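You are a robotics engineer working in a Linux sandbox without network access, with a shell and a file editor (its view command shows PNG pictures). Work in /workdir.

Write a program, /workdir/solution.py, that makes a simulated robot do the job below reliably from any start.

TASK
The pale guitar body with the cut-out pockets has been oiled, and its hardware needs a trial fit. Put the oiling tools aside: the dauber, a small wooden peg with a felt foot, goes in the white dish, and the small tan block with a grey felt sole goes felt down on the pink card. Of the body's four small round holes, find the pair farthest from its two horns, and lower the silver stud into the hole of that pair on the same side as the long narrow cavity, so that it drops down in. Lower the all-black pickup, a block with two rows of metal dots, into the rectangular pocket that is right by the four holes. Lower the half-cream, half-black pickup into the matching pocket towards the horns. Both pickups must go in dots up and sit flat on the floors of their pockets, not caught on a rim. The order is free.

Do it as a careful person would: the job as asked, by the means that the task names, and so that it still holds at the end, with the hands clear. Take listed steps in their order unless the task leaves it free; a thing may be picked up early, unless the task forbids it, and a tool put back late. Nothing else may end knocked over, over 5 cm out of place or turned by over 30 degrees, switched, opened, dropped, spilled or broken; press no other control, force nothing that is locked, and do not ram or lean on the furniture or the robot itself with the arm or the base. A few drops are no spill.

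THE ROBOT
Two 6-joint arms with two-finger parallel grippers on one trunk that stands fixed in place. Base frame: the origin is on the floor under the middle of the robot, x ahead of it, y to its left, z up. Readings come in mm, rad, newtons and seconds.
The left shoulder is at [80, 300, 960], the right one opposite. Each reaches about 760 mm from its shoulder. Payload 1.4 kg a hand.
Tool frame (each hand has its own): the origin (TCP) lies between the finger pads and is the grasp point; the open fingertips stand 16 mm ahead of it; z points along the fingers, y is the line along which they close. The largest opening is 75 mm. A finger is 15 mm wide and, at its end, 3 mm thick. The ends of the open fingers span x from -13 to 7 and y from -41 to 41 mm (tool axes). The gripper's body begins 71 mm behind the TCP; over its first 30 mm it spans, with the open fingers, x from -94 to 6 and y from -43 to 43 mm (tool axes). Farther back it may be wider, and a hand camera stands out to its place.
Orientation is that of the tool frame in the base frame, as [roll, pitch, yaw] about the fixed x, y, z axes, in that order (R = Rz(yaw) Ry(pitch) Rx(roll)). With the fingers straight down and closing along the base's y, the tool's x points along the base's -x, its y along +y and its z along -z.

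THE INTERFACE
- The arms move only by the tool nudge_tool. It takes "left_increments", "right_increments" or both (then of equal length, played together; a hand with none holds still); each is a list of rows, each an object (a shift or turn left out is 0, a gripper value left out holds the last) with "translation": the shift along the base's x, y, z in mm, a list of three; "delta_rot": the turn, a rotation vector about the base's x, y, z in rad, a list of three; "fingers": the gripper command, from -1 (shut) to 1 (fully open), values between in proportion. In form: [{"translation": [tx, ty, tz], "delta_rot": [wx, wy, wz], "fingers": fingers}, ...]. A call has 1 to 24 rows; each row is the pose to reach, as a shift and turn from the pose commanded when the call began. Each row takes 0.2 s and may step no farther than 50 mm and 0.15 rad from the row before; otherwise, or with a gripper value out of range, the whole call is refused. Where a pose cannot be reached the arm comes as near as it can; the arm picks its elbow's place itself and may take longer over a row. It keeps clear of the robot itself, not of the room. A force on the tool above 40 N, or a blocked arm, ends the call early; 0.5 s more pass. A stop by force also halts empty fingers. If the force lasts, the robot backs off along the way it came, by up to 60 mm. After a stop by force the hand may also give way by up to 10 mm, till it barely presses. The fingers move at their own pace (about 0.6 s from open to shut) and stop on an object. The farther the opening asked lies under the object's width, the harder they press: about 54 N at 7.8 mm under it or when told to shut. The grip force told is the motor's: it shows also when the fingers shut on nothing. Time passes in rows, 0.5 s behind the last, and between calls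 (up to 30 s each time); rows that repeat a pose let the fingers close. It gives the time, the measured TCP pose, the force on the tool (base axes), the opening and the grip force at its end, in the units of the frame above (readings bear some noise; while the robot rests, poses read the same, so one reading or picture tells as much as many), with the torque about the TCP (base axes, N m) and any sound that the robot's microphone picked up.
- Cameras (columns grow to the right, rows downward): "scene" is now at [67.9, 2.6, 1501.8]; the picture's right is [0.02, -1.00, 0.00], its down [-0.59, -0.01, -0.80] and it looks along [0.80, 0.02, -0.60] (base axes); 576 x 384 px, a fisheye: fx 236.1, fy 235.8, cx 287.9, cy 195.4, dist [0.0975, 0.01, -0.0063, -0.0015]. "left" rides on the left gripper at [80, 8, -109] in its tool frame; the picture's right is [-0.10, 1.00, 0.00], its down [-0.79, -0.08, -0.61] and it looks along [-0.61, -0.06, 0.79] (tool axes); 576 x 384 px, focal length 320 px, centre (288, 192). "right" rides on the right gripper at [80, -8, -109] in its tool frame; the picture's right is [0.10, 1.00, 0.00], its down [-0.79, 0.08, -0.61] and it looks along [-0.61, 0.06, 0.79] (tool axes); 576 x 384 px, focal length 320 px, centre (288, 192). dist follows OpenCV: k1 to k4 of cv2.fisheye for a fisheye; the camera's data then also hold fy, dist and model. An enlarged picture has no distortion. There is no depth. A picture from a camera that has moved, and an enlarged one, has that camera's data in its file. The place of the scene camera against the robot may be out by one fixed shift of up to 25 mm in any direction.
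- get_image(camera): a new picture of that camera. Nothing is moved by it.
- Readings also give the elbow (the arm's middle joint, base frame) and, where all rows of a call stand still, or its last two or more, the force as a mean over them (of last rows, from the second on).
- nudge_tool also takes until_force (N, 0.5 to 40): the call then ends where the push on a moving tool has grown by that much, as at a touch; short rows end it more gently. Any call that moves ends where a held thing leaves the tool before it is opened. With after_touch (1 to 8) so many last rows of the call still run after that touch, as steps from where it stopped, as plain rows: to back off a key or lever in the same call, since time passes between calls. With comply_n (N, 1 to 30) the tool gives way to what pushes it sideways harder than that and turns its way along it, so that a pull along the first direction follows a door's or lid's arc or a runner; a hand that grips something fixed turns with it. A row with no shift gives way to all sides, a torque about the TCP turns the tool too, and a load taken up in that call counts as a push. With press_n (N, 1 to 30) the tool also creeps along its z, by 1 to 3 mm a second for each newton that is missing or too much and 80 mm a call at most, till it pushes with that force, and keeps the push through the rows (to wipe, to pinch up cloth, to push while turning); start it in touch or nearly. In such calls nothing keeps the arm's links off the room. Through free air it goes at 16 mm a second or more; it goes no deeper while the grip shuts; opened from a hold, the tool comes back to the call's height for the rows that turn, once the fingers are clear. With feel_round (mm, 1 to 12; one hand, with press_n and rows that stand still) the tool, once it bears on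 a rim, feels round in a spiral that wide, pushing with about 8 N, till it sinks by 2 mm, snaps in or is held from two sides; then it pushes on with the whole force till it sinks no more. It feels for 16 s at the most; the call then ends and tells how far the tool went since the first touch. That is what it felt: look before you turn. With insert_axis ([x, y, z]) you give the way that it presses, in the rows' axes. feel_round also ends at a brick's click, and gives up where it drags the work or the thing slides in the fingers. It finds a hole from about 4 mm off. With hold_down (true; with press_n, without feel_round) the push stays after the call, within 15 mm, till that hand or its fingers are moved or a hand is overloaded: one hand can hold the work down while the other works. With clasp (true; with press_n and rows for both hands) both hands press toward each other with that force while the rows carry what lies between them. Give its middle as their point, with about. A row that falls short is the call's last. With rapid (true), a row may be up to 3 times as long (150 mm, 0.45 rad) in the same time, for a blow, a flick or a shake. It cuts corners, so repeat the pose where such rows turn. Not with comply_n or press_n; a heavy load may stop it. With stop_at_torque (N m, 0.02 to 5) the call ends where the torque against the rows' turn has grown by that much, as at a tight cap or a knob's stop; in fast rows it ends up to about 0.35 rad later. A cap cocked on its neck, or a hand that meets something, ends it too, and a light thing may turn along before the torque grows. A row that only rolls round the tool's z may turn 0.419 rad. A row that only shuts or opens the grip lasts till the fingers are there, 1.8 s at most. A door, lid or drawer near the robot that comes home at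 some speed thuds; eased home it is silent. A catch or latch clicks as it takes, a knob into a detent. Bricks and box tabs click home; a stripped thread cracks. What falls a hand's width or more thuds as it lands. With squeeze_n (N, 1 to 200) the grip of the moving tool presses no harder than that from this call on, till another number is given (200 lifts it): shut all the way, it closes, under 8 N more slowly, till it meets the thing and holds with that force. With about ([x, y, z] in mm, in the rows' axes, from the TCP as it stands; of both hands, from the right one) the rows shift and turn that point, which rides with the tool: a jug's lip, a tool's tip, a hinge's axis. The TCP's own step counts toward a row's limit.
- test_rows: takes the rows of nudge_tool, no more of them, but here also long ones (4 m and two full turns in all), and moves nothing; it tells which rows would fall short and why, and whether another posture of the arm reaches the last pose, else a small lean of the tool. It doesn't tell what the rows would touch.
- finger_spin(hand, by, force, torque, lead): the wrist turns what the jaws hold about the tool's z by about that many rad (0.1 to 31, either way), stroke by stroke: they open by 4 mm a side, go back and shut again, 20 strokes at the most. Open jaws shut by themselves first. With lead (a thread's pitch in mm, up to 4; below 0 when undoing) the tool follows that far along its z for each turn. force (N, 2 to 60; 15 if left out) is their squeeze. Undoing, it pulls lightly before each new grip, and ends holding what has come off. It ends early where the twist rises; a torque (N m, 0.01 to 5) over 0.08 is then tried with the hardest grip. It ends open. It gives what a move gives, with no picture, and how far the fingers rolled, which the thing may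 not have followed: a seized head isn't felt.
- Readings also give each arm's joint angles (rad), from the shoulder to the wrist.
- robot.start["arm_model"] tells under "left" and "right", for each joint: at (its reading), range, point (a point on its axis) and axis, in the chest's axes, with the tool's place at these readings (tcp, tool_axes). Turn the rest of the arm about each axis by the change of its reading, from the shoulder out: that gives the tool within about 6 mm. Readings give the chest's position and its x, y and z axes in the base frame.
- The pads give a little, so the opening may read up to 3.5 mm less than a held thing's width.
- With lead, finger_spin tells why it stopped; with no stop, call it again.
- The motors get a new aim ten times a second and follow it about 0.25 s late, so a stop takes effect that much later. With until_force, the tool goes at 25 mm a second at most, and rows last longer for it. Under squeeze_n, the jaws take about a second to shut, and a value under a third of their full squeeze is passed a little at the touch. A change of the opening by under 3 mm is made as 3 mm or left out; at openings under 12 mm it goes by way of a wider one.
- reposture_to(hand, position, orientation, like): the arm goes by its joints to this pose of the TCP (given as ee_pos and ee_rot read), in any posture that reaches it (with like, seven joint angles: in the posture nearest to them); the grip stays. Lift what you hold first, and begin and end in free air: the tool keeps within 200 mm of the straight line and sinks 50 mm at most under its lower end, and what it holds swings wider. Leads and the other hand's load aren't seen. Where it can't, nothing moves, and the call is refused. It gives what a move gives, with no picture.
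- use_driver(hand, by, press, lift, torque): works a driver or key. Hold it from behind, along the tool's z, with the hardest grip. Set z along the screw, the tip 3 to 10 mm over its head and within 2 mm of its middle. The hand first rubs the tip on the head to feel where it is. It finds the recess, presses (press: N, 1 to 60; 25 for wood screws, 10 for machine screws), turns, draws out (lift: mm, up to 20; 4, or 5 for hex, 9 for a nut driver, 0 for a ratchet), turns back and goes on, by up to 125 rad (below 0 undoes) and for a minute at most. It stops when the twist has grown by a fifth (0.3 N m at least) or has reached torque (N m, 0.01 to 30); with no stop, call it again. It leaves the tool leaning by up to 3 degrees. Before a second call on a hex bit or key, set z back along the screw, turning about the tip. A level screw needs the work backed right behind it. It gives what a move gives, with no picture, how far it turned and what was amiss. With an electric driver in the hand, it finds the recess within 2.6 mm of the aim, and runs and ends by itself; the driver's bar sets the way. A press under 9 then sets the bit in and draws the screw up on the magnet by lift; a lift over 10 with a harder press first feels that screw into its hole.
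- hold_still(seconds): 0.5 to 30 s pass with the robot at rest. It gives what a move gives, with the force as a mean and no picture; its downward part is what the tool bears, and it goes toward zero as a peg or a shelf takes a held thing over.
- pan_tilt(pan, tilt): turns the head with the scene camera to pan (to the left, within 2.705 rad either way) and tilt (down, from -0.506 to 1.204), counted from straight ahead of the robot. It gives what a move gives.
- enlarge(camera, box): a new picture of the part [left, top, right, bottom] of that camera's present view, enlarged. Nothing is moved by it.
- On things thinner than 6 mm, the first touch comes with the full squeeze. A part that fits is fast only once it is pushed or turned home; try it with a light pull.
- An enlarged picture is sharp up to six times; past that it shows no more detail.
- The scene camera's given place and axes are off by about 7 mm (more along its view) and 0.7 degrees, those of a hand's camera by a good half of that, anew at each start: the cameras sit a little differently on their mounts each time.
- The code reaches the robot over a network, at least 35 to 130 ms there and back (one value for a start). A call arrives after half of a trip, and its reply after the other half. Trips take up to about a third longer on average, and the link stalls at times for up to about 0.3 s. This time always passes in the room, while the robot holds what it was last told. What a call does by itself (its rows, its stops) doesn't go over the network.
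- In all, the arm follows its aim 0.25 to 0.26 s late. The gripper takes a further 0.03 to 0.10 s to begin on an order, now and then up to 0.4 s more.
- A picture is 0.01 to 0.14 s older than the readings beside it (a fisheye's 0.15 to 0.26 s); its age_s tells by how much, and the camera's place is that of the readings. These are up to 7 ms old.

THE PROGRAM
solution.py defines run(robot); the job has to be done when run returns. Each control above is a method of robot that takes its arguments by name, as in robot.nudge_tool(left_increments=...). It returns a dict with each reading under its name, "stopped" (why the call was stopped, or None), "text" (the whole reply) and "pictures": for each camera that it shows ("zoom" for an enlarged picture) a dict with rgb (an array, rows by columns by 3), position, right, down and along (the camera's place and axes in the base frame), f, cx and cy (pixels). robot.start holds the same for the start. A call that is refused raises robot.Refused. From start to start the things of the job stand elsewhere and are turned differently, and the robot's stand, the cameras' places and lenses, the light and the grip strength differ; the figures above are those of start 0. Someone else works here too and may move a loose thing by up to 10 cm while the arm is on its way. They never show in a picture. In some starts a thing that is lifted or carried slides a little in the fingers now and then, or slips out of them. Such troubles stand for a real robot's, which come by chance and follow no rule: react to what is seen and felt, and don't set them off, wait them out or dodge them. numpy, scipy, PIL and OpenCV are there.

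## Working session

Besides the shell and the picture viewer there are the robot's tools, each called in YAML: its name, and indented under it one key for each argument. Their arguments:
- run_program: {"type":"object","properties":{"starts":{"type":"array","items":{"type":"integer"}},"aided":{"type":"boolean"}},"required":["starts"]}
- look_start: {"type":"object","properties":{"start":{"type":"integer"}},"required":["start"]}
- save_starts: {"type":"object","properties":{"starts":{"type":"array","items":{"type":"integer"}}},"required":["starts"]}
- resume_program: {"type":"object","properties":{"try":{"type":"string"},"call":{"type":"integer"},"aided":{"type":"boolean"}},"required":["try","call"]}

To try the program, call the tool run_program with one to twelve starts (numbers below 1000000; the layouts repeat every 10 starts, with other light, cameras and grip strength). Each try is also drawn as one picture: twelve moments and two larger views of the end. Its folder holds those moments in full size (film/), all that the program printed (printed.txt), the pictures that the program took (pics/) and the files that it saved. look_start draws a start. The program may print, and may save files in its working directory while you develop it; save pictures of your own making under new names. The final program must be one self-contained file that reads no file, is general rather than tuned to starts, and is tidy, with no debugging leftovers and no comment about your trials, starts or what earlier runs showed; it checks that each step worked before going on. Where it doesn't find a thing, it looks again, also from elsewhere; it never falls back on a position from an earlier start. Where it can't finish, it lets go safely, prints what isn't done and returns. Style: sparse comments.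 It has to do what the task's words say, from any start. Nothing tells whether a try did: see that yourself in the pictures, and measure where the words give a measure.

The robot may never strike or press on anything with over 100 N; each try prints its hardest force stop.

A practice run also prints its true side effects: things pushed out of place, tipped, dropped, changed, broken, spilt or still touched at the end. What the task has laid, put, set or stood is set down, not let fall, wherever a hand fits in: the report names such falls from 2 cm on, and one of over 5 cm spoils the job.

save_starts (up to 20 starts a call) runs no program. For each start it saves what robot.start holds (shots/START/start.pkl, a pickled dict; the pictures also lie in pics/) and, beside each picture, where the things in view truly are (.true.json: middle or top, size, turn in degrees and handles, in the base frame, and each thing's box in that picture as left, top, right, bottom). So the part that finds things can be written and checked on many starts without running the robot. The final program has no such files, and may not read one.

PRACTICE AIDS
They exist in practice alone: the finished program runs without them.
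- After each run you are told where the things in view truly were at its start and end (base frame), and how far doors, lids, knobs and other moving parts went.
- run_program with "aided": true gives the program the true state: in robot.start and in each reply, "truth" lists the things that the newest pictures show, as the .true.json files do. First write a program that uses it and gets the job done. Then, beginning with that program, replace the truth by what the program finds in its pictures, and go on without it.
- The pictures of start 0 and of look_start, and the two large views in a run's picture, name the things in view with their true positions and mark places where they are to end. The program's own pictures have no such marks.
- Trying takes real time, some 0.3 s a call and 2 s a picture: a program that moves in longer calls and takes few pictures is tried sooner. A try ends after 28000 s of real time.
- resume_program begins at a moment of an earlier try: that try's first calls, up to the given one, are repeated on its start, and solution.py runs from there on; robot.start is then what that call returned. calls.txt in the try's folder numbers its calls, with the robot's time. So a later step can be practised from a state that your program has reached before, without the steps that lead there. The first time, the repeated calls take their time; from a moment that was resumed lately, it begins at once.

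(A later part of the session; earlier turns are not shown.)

```bash
cd /workdir; cat dev/parts/g_job.py
```

```text
# ---------------------------------------------------------------- choosing grips

Grip = namedtuple("Grip", "cost arm tool width")
TILTS = np.arange(15, 56, 2.5) * DEG


def opening(width):
    return min(width + 18, 75)


def grips(world, heights, arms, thing, T, opened=opening):
    """The best grip on a thing at T for each arm, pair of faces and tilt of the hand."""
    point = apply(T, thing.grip_height * UP)
    found = {}
    for arm, (angle, width, short) in itertools.product(arms, thing.grips):
        azimuth, body = arm.azimuth(point), arm.body(opened(width))
        if thing.period:
            headings = bearing(T[:, 0]) + angle + np.array([0, np.pi])
        else:
            headings = azimuth + np.arange(-60, 61, 15) * DEG
        for heading, tilt in itertools.product(headings, TILTS):
            aside = abs(wrap(heading - azimuth))
            if aside > 110 * DEG:
                continue
            tool = pose(point - short * turn(heading * UP)[:, 0], hand_axes(heading, tilt)) @ pose(-PAD)
            room = min(arm.room(tool), arm.room(raised(tool, 15)) + 0.05)
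            clear = world.clearance(heights, apply(tool, body)) if room > 0.1 else -1
            if clear < 2:
                continue
            cost = 8 * max(0.45 - room, 0) + 0.4 * aside ** 2 + 2 * (tilt - 30 * DEG) ** 2 + 0.3 * max(6 - clear, 0)
            cost += 0.5 * (width > 60) + 0.02 * short
            key = arm.side, angle, short, tilt
            if key not in found or cost < found[key].cost:
                found[key] = Grip(cost, arm, tool, width)
    return found


def pairing(picks, places):
    """The cheapest pair of grips that agree in arm, faces and tilt, with its cost."""
    pairs = [(pick.cost + places[key].cost, pick, places[key]) for key, pick in picks.items() if key in places]
    return min(pairs, key=lambda pair: pair[0], default=(np.inf, None, None))


# ---------------------------------------------------------------- the job

class Job:
    def __init__(self, robot):
        self.robot = robot
        self.world = World(robot)
        self.arms = [Arm(robot, side) for side in ("left", "right")]
        self.dauber, self.block, self.cream, self.black, self.stud, self.dish, self.card = self.world.things
        self.seats = {self.cream: NECK_POCKET, self.black: BRIDGE_POCKET, self.stud: STUD_HOLE}
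        self.play = {self.cream: 3.0, self.black: 3.0, self.stud: 0.35}
        self.holders = {self.dauber: self.dish, self.block: self.card}
        self.order = [self.dauber, self.block, self.cream, self.black, self.stud]
        self.setbacks = Counter()

    def goal(self, thing):
        if thing in self.seats:
            return self.world.guitar @ self.seats[thing]
        holder = self.holders[thing]
        return raised(holder.T, 2 if holder is self.card else 3.5)

    def started(self, thing):
        """Whether this is the stud, and it sticks in its hole."""
        if thing is not self.stud or thing.T is None:
            return False
        return thing.T[2, 3] < TOP - 3 and np.linalg.norm((thing.T - self.goal(thing))[:2, 3]) < 8

    def release_pose(self, thing, goal):
        """Where the thing is let go: the fingers have no room in a pocket or a hole."""
        return raised(goal, {self.stud: 26, self.cream: 12, self.black: 12}.get(thing, 0))

    def relays(self, thing, heights, picks, places):
        """Ways by a bare spot of the bench or of the guitar's top, where the thing can be taken anew."""
        world = self.world
        tint = world.plan.sample(world.plan.tint, world.plan.pixels(apply(inv(world.plan.told), world.grid)))
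        taken = (np.abs(tint) > [0.45, 0.06, 0.08]).any(2) | (heights > BENCH + 1)
        supports = [(BENCH, widened(np.uint8(taken), 4), np.arange(560, 380, -5))]
        if thing.period:  # broad enough to bridge the holes
            supports.append((TOP, widened(np.uint8(heights != TOP), 4), np.arange(440, 620, 5)))
        foot = box(np.linspace(-1, 1, 9), np.linspace(-1, 1, 5), [0]) * thing.shape.points.max(0)
        ys = world.guitar[1, 3] + np.arange(-130, 171, 20)
        options = []
        for (level, taken, xs), y, yaw in itertools.product(supports, ys, np.arange(0, 180, 20) * DEG):
            spots = (pose((x, y, level), yaw * UP) for x in xs)
            spot = next((T for T in spots if not taken[world.cell(apply(T, foot))].any()), None)
            if spot is not None:
                between = grips(world, heights, self.arms, thing, spot)
                first, second = pairing(picks, between), pairing(between, places)
                options.append((first[0] + second[0], *first[1:], spot))
        return options

    def wary(self, thing, found):
        """The grips, with those of a kind that has failed made dearer."""
        return {key: grip._replace(cost=grip.cost + 0.3 * self.setbacks[thing, grip.arm, grip.width])
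                for key, grip in found.items()}

    def choose(self, thing):
        """Grips for taking the thing and for setting it down, and where that is, if not at its goal."""
        world = self.world
        heights = world.heights(2, but=thing)
        if self.started(thing):  # taken by the rim of its head, it can go all the way with the fingers clear of the wood
            picks = grips(world, heights, self.arms, thing, raised(thing.T, 6.2))
            if not picks:
                raise Failed("no arm can push the stud down")
            return min(picks.values(), key=lambda grip: grip.cost), None, None
        picks = self.wary(thing, grips(world, heights, self.arms, thing, thing.T))
        goal = self.release_pose(thing, self.goal(thing))
        options = []
        for degrees in (0, 15, -15, 30, -30, 45, -45, 60, -60, 75, -75, 90) if thing is self.block else (0,):
            turned = goal @ pose(rot=degrees * DEG * UP)
            places = grips(world, heights - 4 * (thing in self.seats), self.arms, thing, turned, lambda width: width + 8)
            places = self.wary(thing, places)
            cost, pick, place = pairing(picks, places)
            options.append((cost + abs(degrees) / 60, pick, place, None))
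        if min(option[0] for option in options) > 1.5:
            options += [(cost + 1, *rest) for cost, *rest in self.relays(thing, heights, picks, places)]
        cost, pick, place, spot = min(options, key=lambda option: option[0])
        if pick is None or cost == np.inf:
            raise Failed(f"no arm can bring the {thing.name} to its place")
        return pick, place, spot

    def cross(self, arm, goal, gap=None):
        """Takes the hand to a pose, just high enough above all that is known to stand on the way."""
        world = self.world
        heights = world.heights(12, but=arm.held)
        points = arm.body(max(arm.gap, gap or 0))
        if arm.held:
            points = np.vstack([points, apply(arm.hold, arm.held.shape.points)])
        start = arm.tool
        for level in min(start[2, 3], goal[2, 3]) + np.arange(0, 200, 8):
            ends = [arm.eased(raised(T, max(level - T[2, 3], 0))) for T in (start, goal)]
            way = [ends[0], *arm.path(*ends, 10)]
            if min(world.clearance(heights, apply(T, points)) for T in way) > 30:
                break
        if level > start[2, 3] + 3:
            arm.move(ends[0], step=20)
            arm.settle(ends[0], 8, 5, 3 * DEG, 2)
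        arm.move(ends[1], gap=gap)
        if level > goal[2, 3] + 3:
            arm.move(arm.eased(goal), step=20)

    def take(self, thing, grip):
        world, arm = self.world, grip.arm
        relative = inv(thing.T) @ grip.tool

        def approach(height):
            return arm.above(thing.T @ relative, height)

        def sight(reach):
            return world.sight_thing(arm, thing, world.hand_view(arm, apply(thing.T, 1.2 * thing.shape.points)), reach)

        def lost():
            if not self.started(thing):
                thing.T = None
            return Failed(f"the {thing.name} is not where it was")
        self.cross(arm, approach(55), opening(grip.width))
        world.sight_guitar(arm, [world.hand_view(arm)])
        if not sight(12):
            raise lost()
        arm.settle(approach(22), 2, 3, tries=3)
        if not sight(5):
            raise lost()
        arm.move(approach(4), step=8)
        sight(3)
        if not arm.settle(approach(0), 1.0, 1.2, tries=4) and not arm.settle(approach(0), 2.2, 2.2, 1.5 * DEG, 4):
            raise Failed(f"the fingers do not get round the {thing.name}")
        hold = inv(arm.tool) @ thing.T
        arm.set_gap(0)
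        if not -5 < arm.gap - grip.width < 2.5:
            arm.set_gap(opening(grip.width))
            raise Failed(f"the fingers did not close on the {thing.name}")
        arm.held, arm.origin = thing, thing.T
        arm.hold = arm.first_hold = pose((0, -apply(hold, thing.grip_height * UP)[1], 0)) @ hold

    def look(self, arm, goal):
        """Measures the held thing against the fingers, and the hand against the guitar if that is in view."""
        world, thing = self.world, arm.held
        points = np.vstack([apply(T, thing.shape.points) for T in (arm.tool @ arm.hold, goal)])
        views = [world.hand_view(arm), world.hand_view(arm, points)]
        world.sight_held(arm, views[1])
        seen = world.sight_guitar(arm, views)
        thing.T = arm.tool @ arm.hold
        return seen

    def sunk(self, arm, mouth):
        """Looks how far the held thing's foot is below the guitar's top."""
        if not self.look(arm, mouth):
            raise Failed("the guitar body is not where it was")
        return TOP - arm.held.T[2, 3]

    def hover(self, arm, aim, lengthwise, sideways):
        """Steers the held thing by sight till it hangs level just over the aim, within these tolerances."""
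        for _ in range(10):
            self.sunk(arm, aim)
            miss = twist_between(arm.held.T, aim)
            aside = miss[:3] @ arm.tool[:3, 1]
            skew = np.linalg.norm(miss[3:]) > 1.2 * DEG
            if miss[2] > -5 and np.linalg.norm(miss[:2]) < lengthwise and abs(aside) < sideways and not skew:
                return True
            step = 0.8 * np.r_[miss[:2], max(miss[2] + 3, -8), miss[3:] * skew]
            arm.move(nudged(arm.held.T, step) @ inv(arm.hold))
        return False

    def lift_clear(self, arm):
        arm.settle(raised(arm.tool, TOP + 8 - arm.held.T[2, 3]), 6, 3, 5 * DEG)

    def insert_pickup(self, arm, mouth, width):
        """Lowers the pickup into its pocket as far as the fingers can go without touching the wood."""
        thing, hand = arm.held, arm.body(width + 10)
        heights = self.world.heights(10, but=thing)
        ahead = np.cross(arm.tool[:3, 1], UP)
        for offset in (0, -1.3, 1.3, 0, -2.6, 2.6):  # sight is least sure along its own line
            if not self.hover(arm, pose(offset * ahead) @ mouth, 1.15, 1.15):
                continue
            down, inside = 4.5 + thing.T[2, 3] - TOP, False
            for push in range(6):
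                arm.move(raised(arm.tool, -min(down, 9)))
                sunk = self.sunk(arm, mouth)
                spare = min(self.world.clearance(heights, apply(arm.tool, hand)) - 2.5, 15 - sunk)
                inside = (inside or sunk > 2.5) and lean_of(thing.T) < 4 * DEG
                if inside and spare > -1.5 and (spare < 2 or push > 1 and sunk > 4):
                    return
                if not inside and (push or sunk > 2.5):
                    break
                down = spare if inside else 4.5 - sunk
            self.lift_clear(arm)
        raise Failed(f"the {thing.name} does not go into its pocket")

    def start_stud(self, arm, mouth):
        """Lets the stud's tip weave lightly over the snug hole, and pushes it in far enough to stand by itself."""
        left = arm.tool[:3, 1]
        ahead = np.cross(left, UP)
        rows = np.arange(-2, 109)
        weave = (np.outer(np.interp(rows, (0, 104, 108), (0, 6.7, 3.4)), ahead)
                 + np.outer(np.interp(rows, np.r_[0, 4:104:8, 104], np.r_[0, 3.2 * (-1) ** np.arange(13), 0]), left))
        for farther, aside in ((0, 0), (0, 0), (-1.5, 1), (1.5, -1), (-1.5, -1), (1.5, 1)):
            self.hover(arm, pose((farther - 2.4) * ahead + aside * left) @ mouth, 1.5, 0.7)
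            touching = raised(arm.reading, TOP - 0.5 - self.stud.T[2, 3])
            descent = [(T, 0) for T in arm.path(arm.reading, touching, 2)]
            arm.press(8, 3, descent + [(pose(shift) @ touching, 0.7) for shift in weave])
            sunk = self.sunk(arm, mouth)
            if 1.2 < sunk < 5:
                arm.press(11, 4)
                sunk = self.sunk(arm, mouth)
            if sunk > 4 and lean_of(self.stud.T) < 7 * DEG:
                return
            self.lift_clear(arm)
        raise Failed("the stud does not go into its hole")

    def press_home(self, arm):
        goal = self.goal(self.stud)
        height = self.stud.T[2, 3] - goal[2, 3]
        for force in (10, 12, 12, 13, 13, 14):
            arm.press(force, min(height, 6))
            before, height = height, TOP - goal[2, 3] - self.sunk(arm, arm.held.T)
            if height < 0.7 or height < 3 and before - height < 0.4:
                break
        self.let_go(arm, self.stud.T)
        self.world.sight_seated(arm, self.stud, self.play[self.stud])

    def set_down(self, arm, goal):
        """Lowers the held thing till it stands."""
        def height():
            return (arm.tool @ arm.hold)[2, 3] - goal[2, 3]
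        arm.settle(raised(goal, max(height() - 12, 6)) @ inv(arm.hold), 2, 4, tries=3)
        for _ in range(8):
            before = height()
            if before < 0:
                return
            arm.move(raised(goal, max(before - 25, -1.5) if before < 9 else 5) @ inv(arm.hold), step=8)
            if height() < 3 and before - height() < 0.7:
                return
        raise Failed(f"the {arm.held.name} does not go down")

    def put(self, grip, spot=None):
        """Brings the held thing to its goal, or to the given spot, and lets it go."""
        world, arm, thing = self.world, grip.arm, grip.arm.held
        holder = self.holders.get(thing) if spot is None else None
        seated = spot is None and holder is None
        goal = self.goal(thing) if spot is None else spot
        spin = wrap(bearing((grip.tool @ arm.hold)[:, 0]) - bearing(goal[:, 0]))
        goal = goal @ pose(rot=(np.round(spin / np.pi) * np.pi if thing.period and not holder else spin) * UP)
        rim = TOP if seated else BENCH + DISH_HEIGHT if holder is self.dish else goal[2, 3]
        mouth = raised(goal, rim - goal[2, 3])
        self.cross(arm, arm.above(mouth @ inv(arm.hold), 18))
        if seated and thing is self.stud:
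            self.start_stud(arm, mouth)
            goal = thing.T
        elif seated:
            self.insert_pickup(arm, mouth, grip.width)
        else:
            self.look(arm, mouth)
            if holder:
                if not world.sight_thing(arm, holder, world.hand_view(arm), 15):
                    raise Failed(f"the {holder.name} is not where it was")
                goal = pose(self.goal(thing)[:3, 3], goal[:3, :3])
            self.set_down(arm, goal)
        self.let_go(arm, goal)
        if seated and thing is not self.stud:
            world.sight_seated(arm, thing, self.play[thing])

    def let_go(self, arm, T):
        wide = min(arm.gap + 12, 75)
        arm.set_gap(wide)
        for _ in range(3):
            if arm.gap < wide - 4:  # hemmed in, the fingers would drag what they press against
                arm.set_gap(0)
                arm.move(raised(arm.tool, 5))
                arm.set_gap(wide)
        arm.held.T, arm.held = T, None
        arm.move(arm.above(arm.tool, 25), step=10)

    def put_back(self, arm):
        """Sets the held thing down where it was taken, unless it is the stud and sticks in its hole."""
        if self.started(arm.held):
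            self.let_go(arm, arm.held.T)
        else:
            self.cross(arm, raised(arm.origin, 18) @ inv(arm.hold))
            self.set_down(arm, arm.origin)
            self.let_go(arm, arm.origin)

    def withdraw(self, arm):
        """Frees the hand and takes it out of the way."""
        for chances in range(4, -1, -1):
            try:
                if arm.held:
                    arm.check_grip()
                if arm.held and chances > 1:
                    self.put_back(arm)
                elif arm.held:
                    self.let_go(arm, arm.tool @ arm.hold)
                arm.move(arm.above(arm.tool, 50), step=15)
                arm.park()
                return
            except Failed as why:
                print(why)

    def attempt(self, thing):
        for arm in self.arms:
            if not arm.calibrated:
                try:
                    self.world.calibrate(arm)
                finally:
                    self.withdraw(arm)
        pick, place, spot = self.choose(thing)
        try:
            self.take(thing, pick)
            if place:
                self.put(place, spot)
            else:
                self.press_home(pick.arm)
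        except Failed as why:
            print(why)
            self.setbacks[thing, pick.arm, pick.width] += 1
        finally:
            self.withdraw(pick.arm)

    def in_place(self, thing):
        if thing.T is None or self.holders.get(thing, thing).T is None:
            return False
        miss = inv(self.goal(thing)) @ thing.T
        across = self.play.get(thing, 11) + 3
        height = {self.stud: 1.6, self.cream: 2.5, self.black: 2.5}.get(thing, 5)
        return np.linalg.norm(miss[:2, 3]) < across and abs(miss[2, 3]) < height and lean_of(miss) < 4 * DEG

    def work(self):
        for arm in self.arms:
            arm.travel(pose(arm.reading[:3, 3] + [-15, 0, 110], arm.reading[:3, :3]))
            arm.park()
        tries = dict.fromkeys(self.order, 8)
        while True:
            self.world.review(self.seats)
            thing = next((thing for thing in self.order if tries[thing] and not self.in_place(thing)), None)
            if thing is None:
                return
            if thing.T is None or self.holders.get(thing, thing).T is None:
                tries[thing] = max(tries[thing] - 4, 0)
                continue
            tries[thing] -= 1
            try:
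                self.attempt(thing)
            except Failed as why:
                print(why)


def run(robot):
    job = Job(robot)
    try:
        job.work()
    except Failed as why:
        print(why)
    undone = [thing.name for thing in job.order if not job.in_place(thing)]
    print("Not in place: " + ", ".join(undone) if undone else "Everything is in place.")
```

```bash
cd /workdir; cat dev/parts/a_geom.py dev/parts/e_arm.py
```

```text
"""Trial fit of guitar hardware: clears away the oiling tools, then seats a stud and two pickups."""
import itertools
from collections import Counter, namedtuple

import cv2
import numpy as np
from scipy.linalg import block_diag
from scipy.spatial.transform import Rotation

UP = np.array([0.0, 0.0, 1.0])
DEG = np.pi / 180


class Failed(Exception):
    pass


# ---------------------------------------------------------------- geometry (mm, rad, 4 x 4 poses)

def pose(at=(0, 0, 0), rot=None):
    T = np.eye(4)
    T[:3, 3] = at
    if rot is not None:
        T[:3, :3] = turn(rot) if np.ndim(rot) == 1 else rot
    return T


def turn(vector):
    return cv2.Rodrigues(np.asarray(vector, float))[0]


def turn_between(A, B):
    return Rotation.from_matrix(B[:3, :3] @ A[:3, :3].T).as_rotvec()


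def inv(T):
    return pose(-T[:3, :3].T @ T[:3, 3], T[:3, :3].T)


def apply(T, points):
    return np.asarray(points) @ T[:3, :3].T + T[:3, 3]


def nudged(T, twist):
    """T shifted by twist[:3] and turned about its own origin by twist[3:], both in the outer axes."""
    return pose(T[:3, 3] + twist[:3], turn(twist[3:]) @ T[:3, :3])


def twist_between(A, B):
    return np.r_[B[:3, 3] - A[:3, 3], turn_between(A, B)]


def raised(T, height):
    return pose(T[:3, 3] + height * UP, T[:3, :3])


def unit(v):
    return v / np.maximum(np.linalg.norm(v, axis=-1, keepdims=True), 1e-9)


def wrap(angle):
    return (angle + np.pi) % (2 * np.pi) - np.pi


def bearing(v):
    return np.arctan2(v[1], v[0])


def lean_of(T):
    return np.arccos(np.clip(T[2, 2], -1, 1))


def spread(*sigmas):
    return np.diag(np.square(np.hstack(sigmas)))


def hand_axes(heading, tilt):
    """Tool axes with a level closing line and the fingers tilted from straight down towards the heading."""
    z = np.array([np.sin(tilt) * np.cos(heading), np.sin(tilt) * np.sin(heading), -np.cos(tilt)])
    y = np.array([-np.sin(heading), np.cos(heading), 0.0])
    return np.c_[np.cross(y, z), y, z]


def ring(radius, z, centre=(0, 0), count=24):
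    a = np.arange(count) * 2 * np.pi / count
    return np.c_[centre[0] + radius * np.cos(a), centre[1] + radius * np.sin(a), np.full(count, z)]


def lathe(*profile):
    return np.vstack([ring(radius, z) for radius, z in profile])


def rounded(length, width, radius, z, y=0.0):
    a = np.linspace(0, np.pi / 2, 5)
    corner = np.c_[length / 2 - radius * (1 - np.cos(a)), width / 2 - radius * (1 - np.sin(a))]
    half = np.vstack([corner, corner[::-1] * [-1, 1]])
    return np.c_[np.vstack([half, -half]) + [0, y], np.full(20, z)]


def slab(length, width, radius, low, high, y=0.0):
    return np.vstack([rounded(length, width, radius, z, y) for z in (low, high)])


def box(xs, ys, zs):
    return np.array(list(itertools.product(xs, ys, zs)), float)


def along(line, step):
    """Evenly spaced points of a polyline, with its direction at each."""
    run = np.r_[0, np.cumsum(np.linalg.norm(np.diff(line, axis=0), axis=1))]
    count = max(int(run[-1] / step), 1)
    s = (np.arange(count) + 0.5) * run[-1] / count
    i = np.clip(np.searchsorted(run, s) - 1, 0, len(line) - 2)
    direction = unit(line[i + 1] - line[i])
    return line[i] + direction * (s - run[i])[:, None], direction


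def closed(line):
    return np.vstack([line, line[:1]])


def widened(image, radius):
    size = 2 * int(round(radius)) + 1
    return cv2.dilate(image, cv2.getStructuringElement(cv2.MORPH_ELLIPSE, (size, size)))


# ---------------------------------------------------------------- the arms

PAD = np.array([-1.5, 0, 7.0])  # the middle of the pads' ends, where things are taken


def finger_edges(gap):
    points, directions = [], []
    for side in (1, -1):
        line = FINGER * [1, side, 1] + [0, side * gap / 2, 0]
        for a, b, count in zip(line, line[1:], (12, 12, 2, 5, 12)):
            points.append(np.linspace(a + 0.15 * (b - a), b - 0.15 * (b - a), count))
            directions.append(np.tile(-side * unit(b - a), (count, 1)))
    points = np.vstack(points)
    return points, np.vstack(directions), np.tile(LIGHTER, (len(points), 1)).astype(float)


def hand_solids(gap):
    """The fingers and the gripper's body as convex solids in the tool's frame."""
    tip = np.vstack([FINGER[1:], [[-6, 2.8, 15.6], [-27, 6, -12], [6, 0, -12]]])
    root = np.vstack([FINGER[[0, 1, 5]], [[6, 0, -12], [6, 0, -71], [6, 25, -71], [-60, 0, -71], [-60, 25, -71]]])
    fingers = [part * [1, side, 1] + [0, side * gap / 2, 0] for side in (1, -1) for part in (tip, root)]
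    return fingers + [box((-94, 6), (-43, 43), (-101, -71))]


class Arm:
    """One arm. The world's frame is the one the head camera sees; the arm learns how its readings differ from it."""

    UPPER, FORE, WRIST = 264.0, 252.2, 74.0
    WRIST_CENTRE = np.array([-43.6, 0, -166.5])
    # Errors: the base's twist, joints two to five, droop with reach, the tool's twist, and a twist that holds nearby.
    PRIOR = spread([15, 15, 4], np.array([0.3, 0.3, 1.0]) * DEG, np.array([0.4, 0.5, 2, 1.8, 0.2]) * DEG,
                   [3] * 3, np.array([1.5, 1.5, 3.5]) * DEG, [2] * 3, [0.3 * DEG] * 3)
    BANDS = np.array([5, 10, 7, 6, 5, 4.5]) / 1000  # how far each joint trails its aim through friction and play
    PLAY = 0.0025  # the first joint's share of that which its reading does not show
    STIFFNESS = np.array([80, 80, 80, 10, 10, 10]) * 1000.0  # of the joints' drives, N mm per rad
    FLEX = 0.45  # mm per N by which the readings sink under a push while the tool stands still

    def __init__(self, robot, side):
        self.robot, self.side, self.state = robot, side, robot.start
        self.sign = 1 if side == "left" else -1
        self.shoulder = np.array([60.0, 300.0 * self.sign, 960.0])
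        self.lens = View(robot.start["pictures"][side])
        self.told_mount = self.mount = inv(self.reading) @ self.lens.told
        self.error, self.cov = np.zeros(len(self.PRIOR)), self.PRIOR.copy()
        self.last_look = self.reading
        self.slack, self.play = np.zeros(6), 0.0
        self.calibrated = False
        self.held = self.hold = self.first_hold = self.origin = None

    @property
    def reading(self):
        axes = Rotation.from_euler("xyz", self.state[self.side + "_ee_rot"]).as_matrix()
        return pose(self.state[self.side + "_ee_pos"], axes)

    @property
    def gap(self):
        return self.state[self.side + "_finger_gap"]

    @property
    def swing(self):
        """The first joint's turn to the left; the two arms count it in mirrored ways."""
        return -self.sign * self.state[self.side + "_joint angles"][0]

    @property
    def tool(self):
        return self.corrected(self.reading)

    def azimuth(self, point):
        return bearing(point[:2] - self.shoulder[:2])

    def posture(self, reading):
        """Places and axes of the joints, and how much room the tightest of them has left (rad)."""
        centre = apply(reading, self.WRIST_CENTRE)
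        azimuth = self.azimuth(centre)
        out, across = np.array([np.cos(azimuth), np.sin(azimuth), 0]), np.array([-np.sin(azimuth), np.cos(azimuth), 0])
        fingers = reading[:3, 2]
        link = unit(fingers - (fingers @ across) * across)
        shoulder, wrist = self.shoulder + 20 * out, centre - self.WRIST * link
        span = np.linalg.norm(wrist - shoulder)
        straight = (span ** 2 - self.UPPER ** 2 - self.FORE ** 2) / (2 * self.UPPER * self.FORE)
        bend = np.arccos(np.clip(straight, -1, 1))
        upper = np.arctan2((wrist - shoulder) @ out, wrist[2] - shoulder[2]) - bend * self.FORE / (self.UPPER + self.FORE)
        elbow = shoulder + self.UPPER * (np.sin(upper) * out + np.cos(upper) * UP)
        pitch = wrap(np.arctan2(link @ out, link[2]) - upper - bend) - 0.24
        hinge = np.cross(across, link)
        roll = np.arctan2(hinge @ reading[:3, 1], hinge @ reading[:3, 0])
        room = min(bend - 0.25 - 5 * max(straight - 1, 0), 2.7 - bend, 4 * (1.51 - abs(pitch)), 2.0 - abs(roll),
                   1.35 - abs(np.arcsin(fingers @ across)), 2 * (upper + 0.6))
        return [(shoulder - 20 * out, UP), (shoulder, across), (elbow, across), (wrist, across), (centre, hinge),
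                (centre, fingers)], room

    def screws(self, reading):
        """The tool's twist for a unit turn of each joint, a row to the joint."""
        return np.array([np.r_[np.cross(axis, reading[:3, 3] - point), axis] for point, axis in self.posture(reading)[0]])

    def nearness(self, reading):
        twist = twist_between(self.last_look, reading)
        return np.exp(-(np.linalg.norm(twist[:3]) + 150 * np.linalg.norm(twist[3:])) / 250)

    def arrive(self, reading):
        """Lets the error that held near the last look fade on the way to this one."""
        fade = np.r_[np.ones(17), np.full(6, min(self.nearness(reading), 0.99))]
        self.error = fade * self.error
        self.cov = np.outer(fade, fade) * self.cov + (1 - fade ** 2) * self.PRIOR
        if self.nearness(reading) < 0.999:
            loose = self.screws(reading) * np.array([[1.2], [0.3], [0.3], [0.5], [2.5], [2.5]]) / 1000
            self.cov[17:, 17:] += loose.T @ loose
        self.last_look = reading

    def corrector(self, reading):
        """The tool's pose in the world at this reading, as a function of the errors."""
        screws, near = self.screws(reading), self.nearness(reading)
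        droop = screws[1] * (np.linalg.norm(reading[:2, 3] - self.shoulder[:2]) - 500) / 100

        def corrected(error):
            base = nudged(pose(self.shoulder), error[:6]) @ pose(-self.shoulder)
            twist = np.r_[self.play, error[6:10], 0] @ screws + error[10] * droop + near * error[17:]
            return base @ nudged(reading, twist) @ pose(error[11:14], error[14:17])
        return corrected

    def corrected(self, reading):
        return self.corrector(reading)(self.error)

    def reading_for(self, T):
        reading = T
        for _ in range(3):
            reading = reading @ inv(self.corrected(reading)) @ T
        return reading

    def room(self, T):
        base = nudged(pose(self.shoulder), self.error[:6]) @ pose(-self.shoulder)
        return self.posture(inv(base) @ T @ inv(pose(self.error[11:14], self.error[14:17])))[1]

    def eased(self, T):
        """T with the fingers tilted outward as far as it takes to be in reach."""
        azimuth = self.azimuth(T[:3, 3])
        tilts = [nudged(T, np.r_[0, 0, 0, np.sin(azimuth), -np.cos(azimuth), 0] * k * DEG) for k in range(25)]
        return max(tilts, key=lambda tilted: min(self.room(tilted), 0.2))

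    def above(self, T, height):
        """T raised and drawn back along the fingers' heading, which keeps it in reach."""
        return self.eased(pose(T[:3, 3] + height * (UP - 0.6 * T[:3, 2] * [1, 1, 0]), T[:3, :3]))

    def body(self, gap):
        """Points on the fingers, the gripper and the camera, in the tool's frame."""
        camera = apply(self.mount, box((-13, 0, 13), (-13, 13), (-28, -14, 0)))
        lines = [FINGER * [1, side, 1] + [0, side * gap / 2, 0] for side in (1, -1)]
        lines += [box([6], [side * gap / 2], (15, -71)) for side in (1, -1)]
        return np.vstack([camera, *hand_solids(gap), *(along(line, 5)[0] for line in lines)])

    def command(self, start, aims, gap=None):
        twists = [twist_between(start, aim) for aim in aims]
        rows = [{"translation": twist[:3].tolist(), "delta_rot": twist[3:].tolist()} for twist in twists]
        if gap is not None:
            rows = [dict(row, fingers=float(np.clip(gap / 37.5 - 1, -1, 1))) for row in rows]
        try:
            self.state = self.robot.nudge_tool(**{self.side + "_increments": rows})
        except self.robot.Refused as why:
            raise Failed(f"a move of the {self.side} arm was refused: {why}")

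    def aims(self, poses):
        """What to command for these readings so that each joint's slack is taken up on the way, and the slack then."""
        slack, aims = self.slack, []
        taken_up = slack @ self.screws(self.reading)
        for before, T in zip([self.reading] + poses, poses):
            screws = self.screws(T)
            limit = np.maximum(self.BANDS, np.abs(slack))
            slack = np.clip(slack + 4 * np.linalg.lstsq(screws.T, twist_between(before, T), rcond=1e-6)[0], -limit, limit)
            aims.append(nudged(T, slack @ screws - taken_up))
        return aims, slack

    def send(self, poses, gap=None):
        """Goes through these readings in one call, and learns from where it ends how much slack is taken up."""
        aims, slack = self.aims(poses)
        screws = self.screws(poses[-1])
        swing = self.swing
        self.command(self.reading, aims, gap)
        play = np.clip(self.play + swing - self.swing, -self.PLAY, self.PLAY)
        miss = twist_between(poses[-1], self.reading) + (play - self.play) * screws[0]
        doubt = spread(0.5 * self.BANDS) @ screws
        slack = slack - 0.7 * doubt @ np.linalg.solve(screws.T @ doubt + spread([0.7] * 3, [0.002] * 3), miss)
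        self.slack, self.play = np.clip(slack, -1.2 * self.BANDS, 1.2 * self.BANDS), play
        if self.state["stopped"]:
            raise Failed(f"the {self.side} arm was stopped: {self.state['stopped']}")

    def loaded(self, reading, force):
        """The aim at which the soft joints push straight down with this force while the tool stays at the reading."""
        aim, pads = reading, apply(reading, PAD)
        for (point, axis), stiffness in zip(self.posture(reading)[0][::-1], self.STIFFNESS[::-1]):
            aim = pose(point, axis * (axis @ np.cross(pads - point, -force * UP)) / stiffness) @ pose(-point) @ aim
        return aim

    def press(self, force, sink, approach=()):
        """Pushes straight down on what may give way by about that far, and eases off again where it got to.

        The approach, pairs of a reading and a force, is played first.
        """
        start, light = approach[-1] if approach else (self.reading, 0)
        ramp = np.minimum(np.arange(1, 12) / 8, 1)
        poses, forces = zip(*approach, *((raised(start, -s * sink), light + s * (force - light)) for s in ramp))
        aims, self.slack = self.aims(list(poses))
        lead = twist_between(poses[-1], aims[-1])
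        aims = [self.reading, *map(self.loaded, aims, forces)]
        for first in range(1, len(aims), 24):
            self.command(aims[first - 1], aims[first:first + 24])
            if self.state["stopped"]:  # a stop takes the push off by itself
                self.slack = np.zeros(6)
                return
        rest = nudged(raised(start, min(self.reading[2, 3] - start[2, 3] + self.FLEX * force, 0)), lead)
        self.command(aims[-1], [self.loaded(rest, s * force) for s in np.linspace(1, 0, 7)[1:]])

    def path(self, start, goal, step):
        """Readings between two, along an arc round the shoulder."""
        swing = wrap(self.azimuth(goal[:3, 3]) - self.azimuth(start[:3, 3]))

        def swung(T, angle):
            return pose(self.shoulder, angle * UP) @ pose(-self.shoulder) @ T
        twist = twist_between(start, swung(goal, -swing))
        radius = max(np.linalg.norm(T[:2, 3] - self.shoulder[:2]) for T in (start, goal))
        length = np.hypot(np.linalg.norm(twist[:3]), radius * swing)
        count = int(max(length / step, (np.linalg.norm(twist[3:]) + abs(swing)) / 0.085, 3)) + 1
        return [swung(nudged(start, s * twist), s * swing) for s in np.arange(1, count + 1) / count]

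    def travel(self, *goals, step=22, gap=None):
        poses = [self.reading]
        for goal in goals:
            poses += self.path(poses[-1], goal, step)
        for first in range(1, len(poses), 24):
            shift = twist_between(poses[first - 1], self.reading)
            self.send([nudged(T, shift) for T in poses[first:first + 24]], gap)

    def move(self, *goals, **options):
        self.travel(*map(self.reading_for, goals), **options)

    def settle(self, goal, across=1.0, height=1.5, angle=0.8 * DEG, tries=5):
        for left in range(tries, -1, -1):
            miss = twist_between(self.tool, goal)
            there = np.linalg.norm(miss[:2]) < across and abs(miss[2]) < height and np.linalg.norm(miss[3:]) < angle
            if there or not left:
                return there
            self.move(nudged(self.tool, 0.8 * miss), step=8)

    def set_gap(self, gap):
        self.send([self.reading] * 2, gap)

    def check_grip(self):
        self.state = self.robot.hold_still(seconds=1.0)
        if self.held and self.gap < 2.5:
            print(f"the {self.held.name} slipped out of the fingers")
            self.held.T = self.held = None

    def park(self):
        self.travel(pose((300, 560 * self.sign, 1100), hand_axes(48 * DEG * self.sign, 35 * DEG)))
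```

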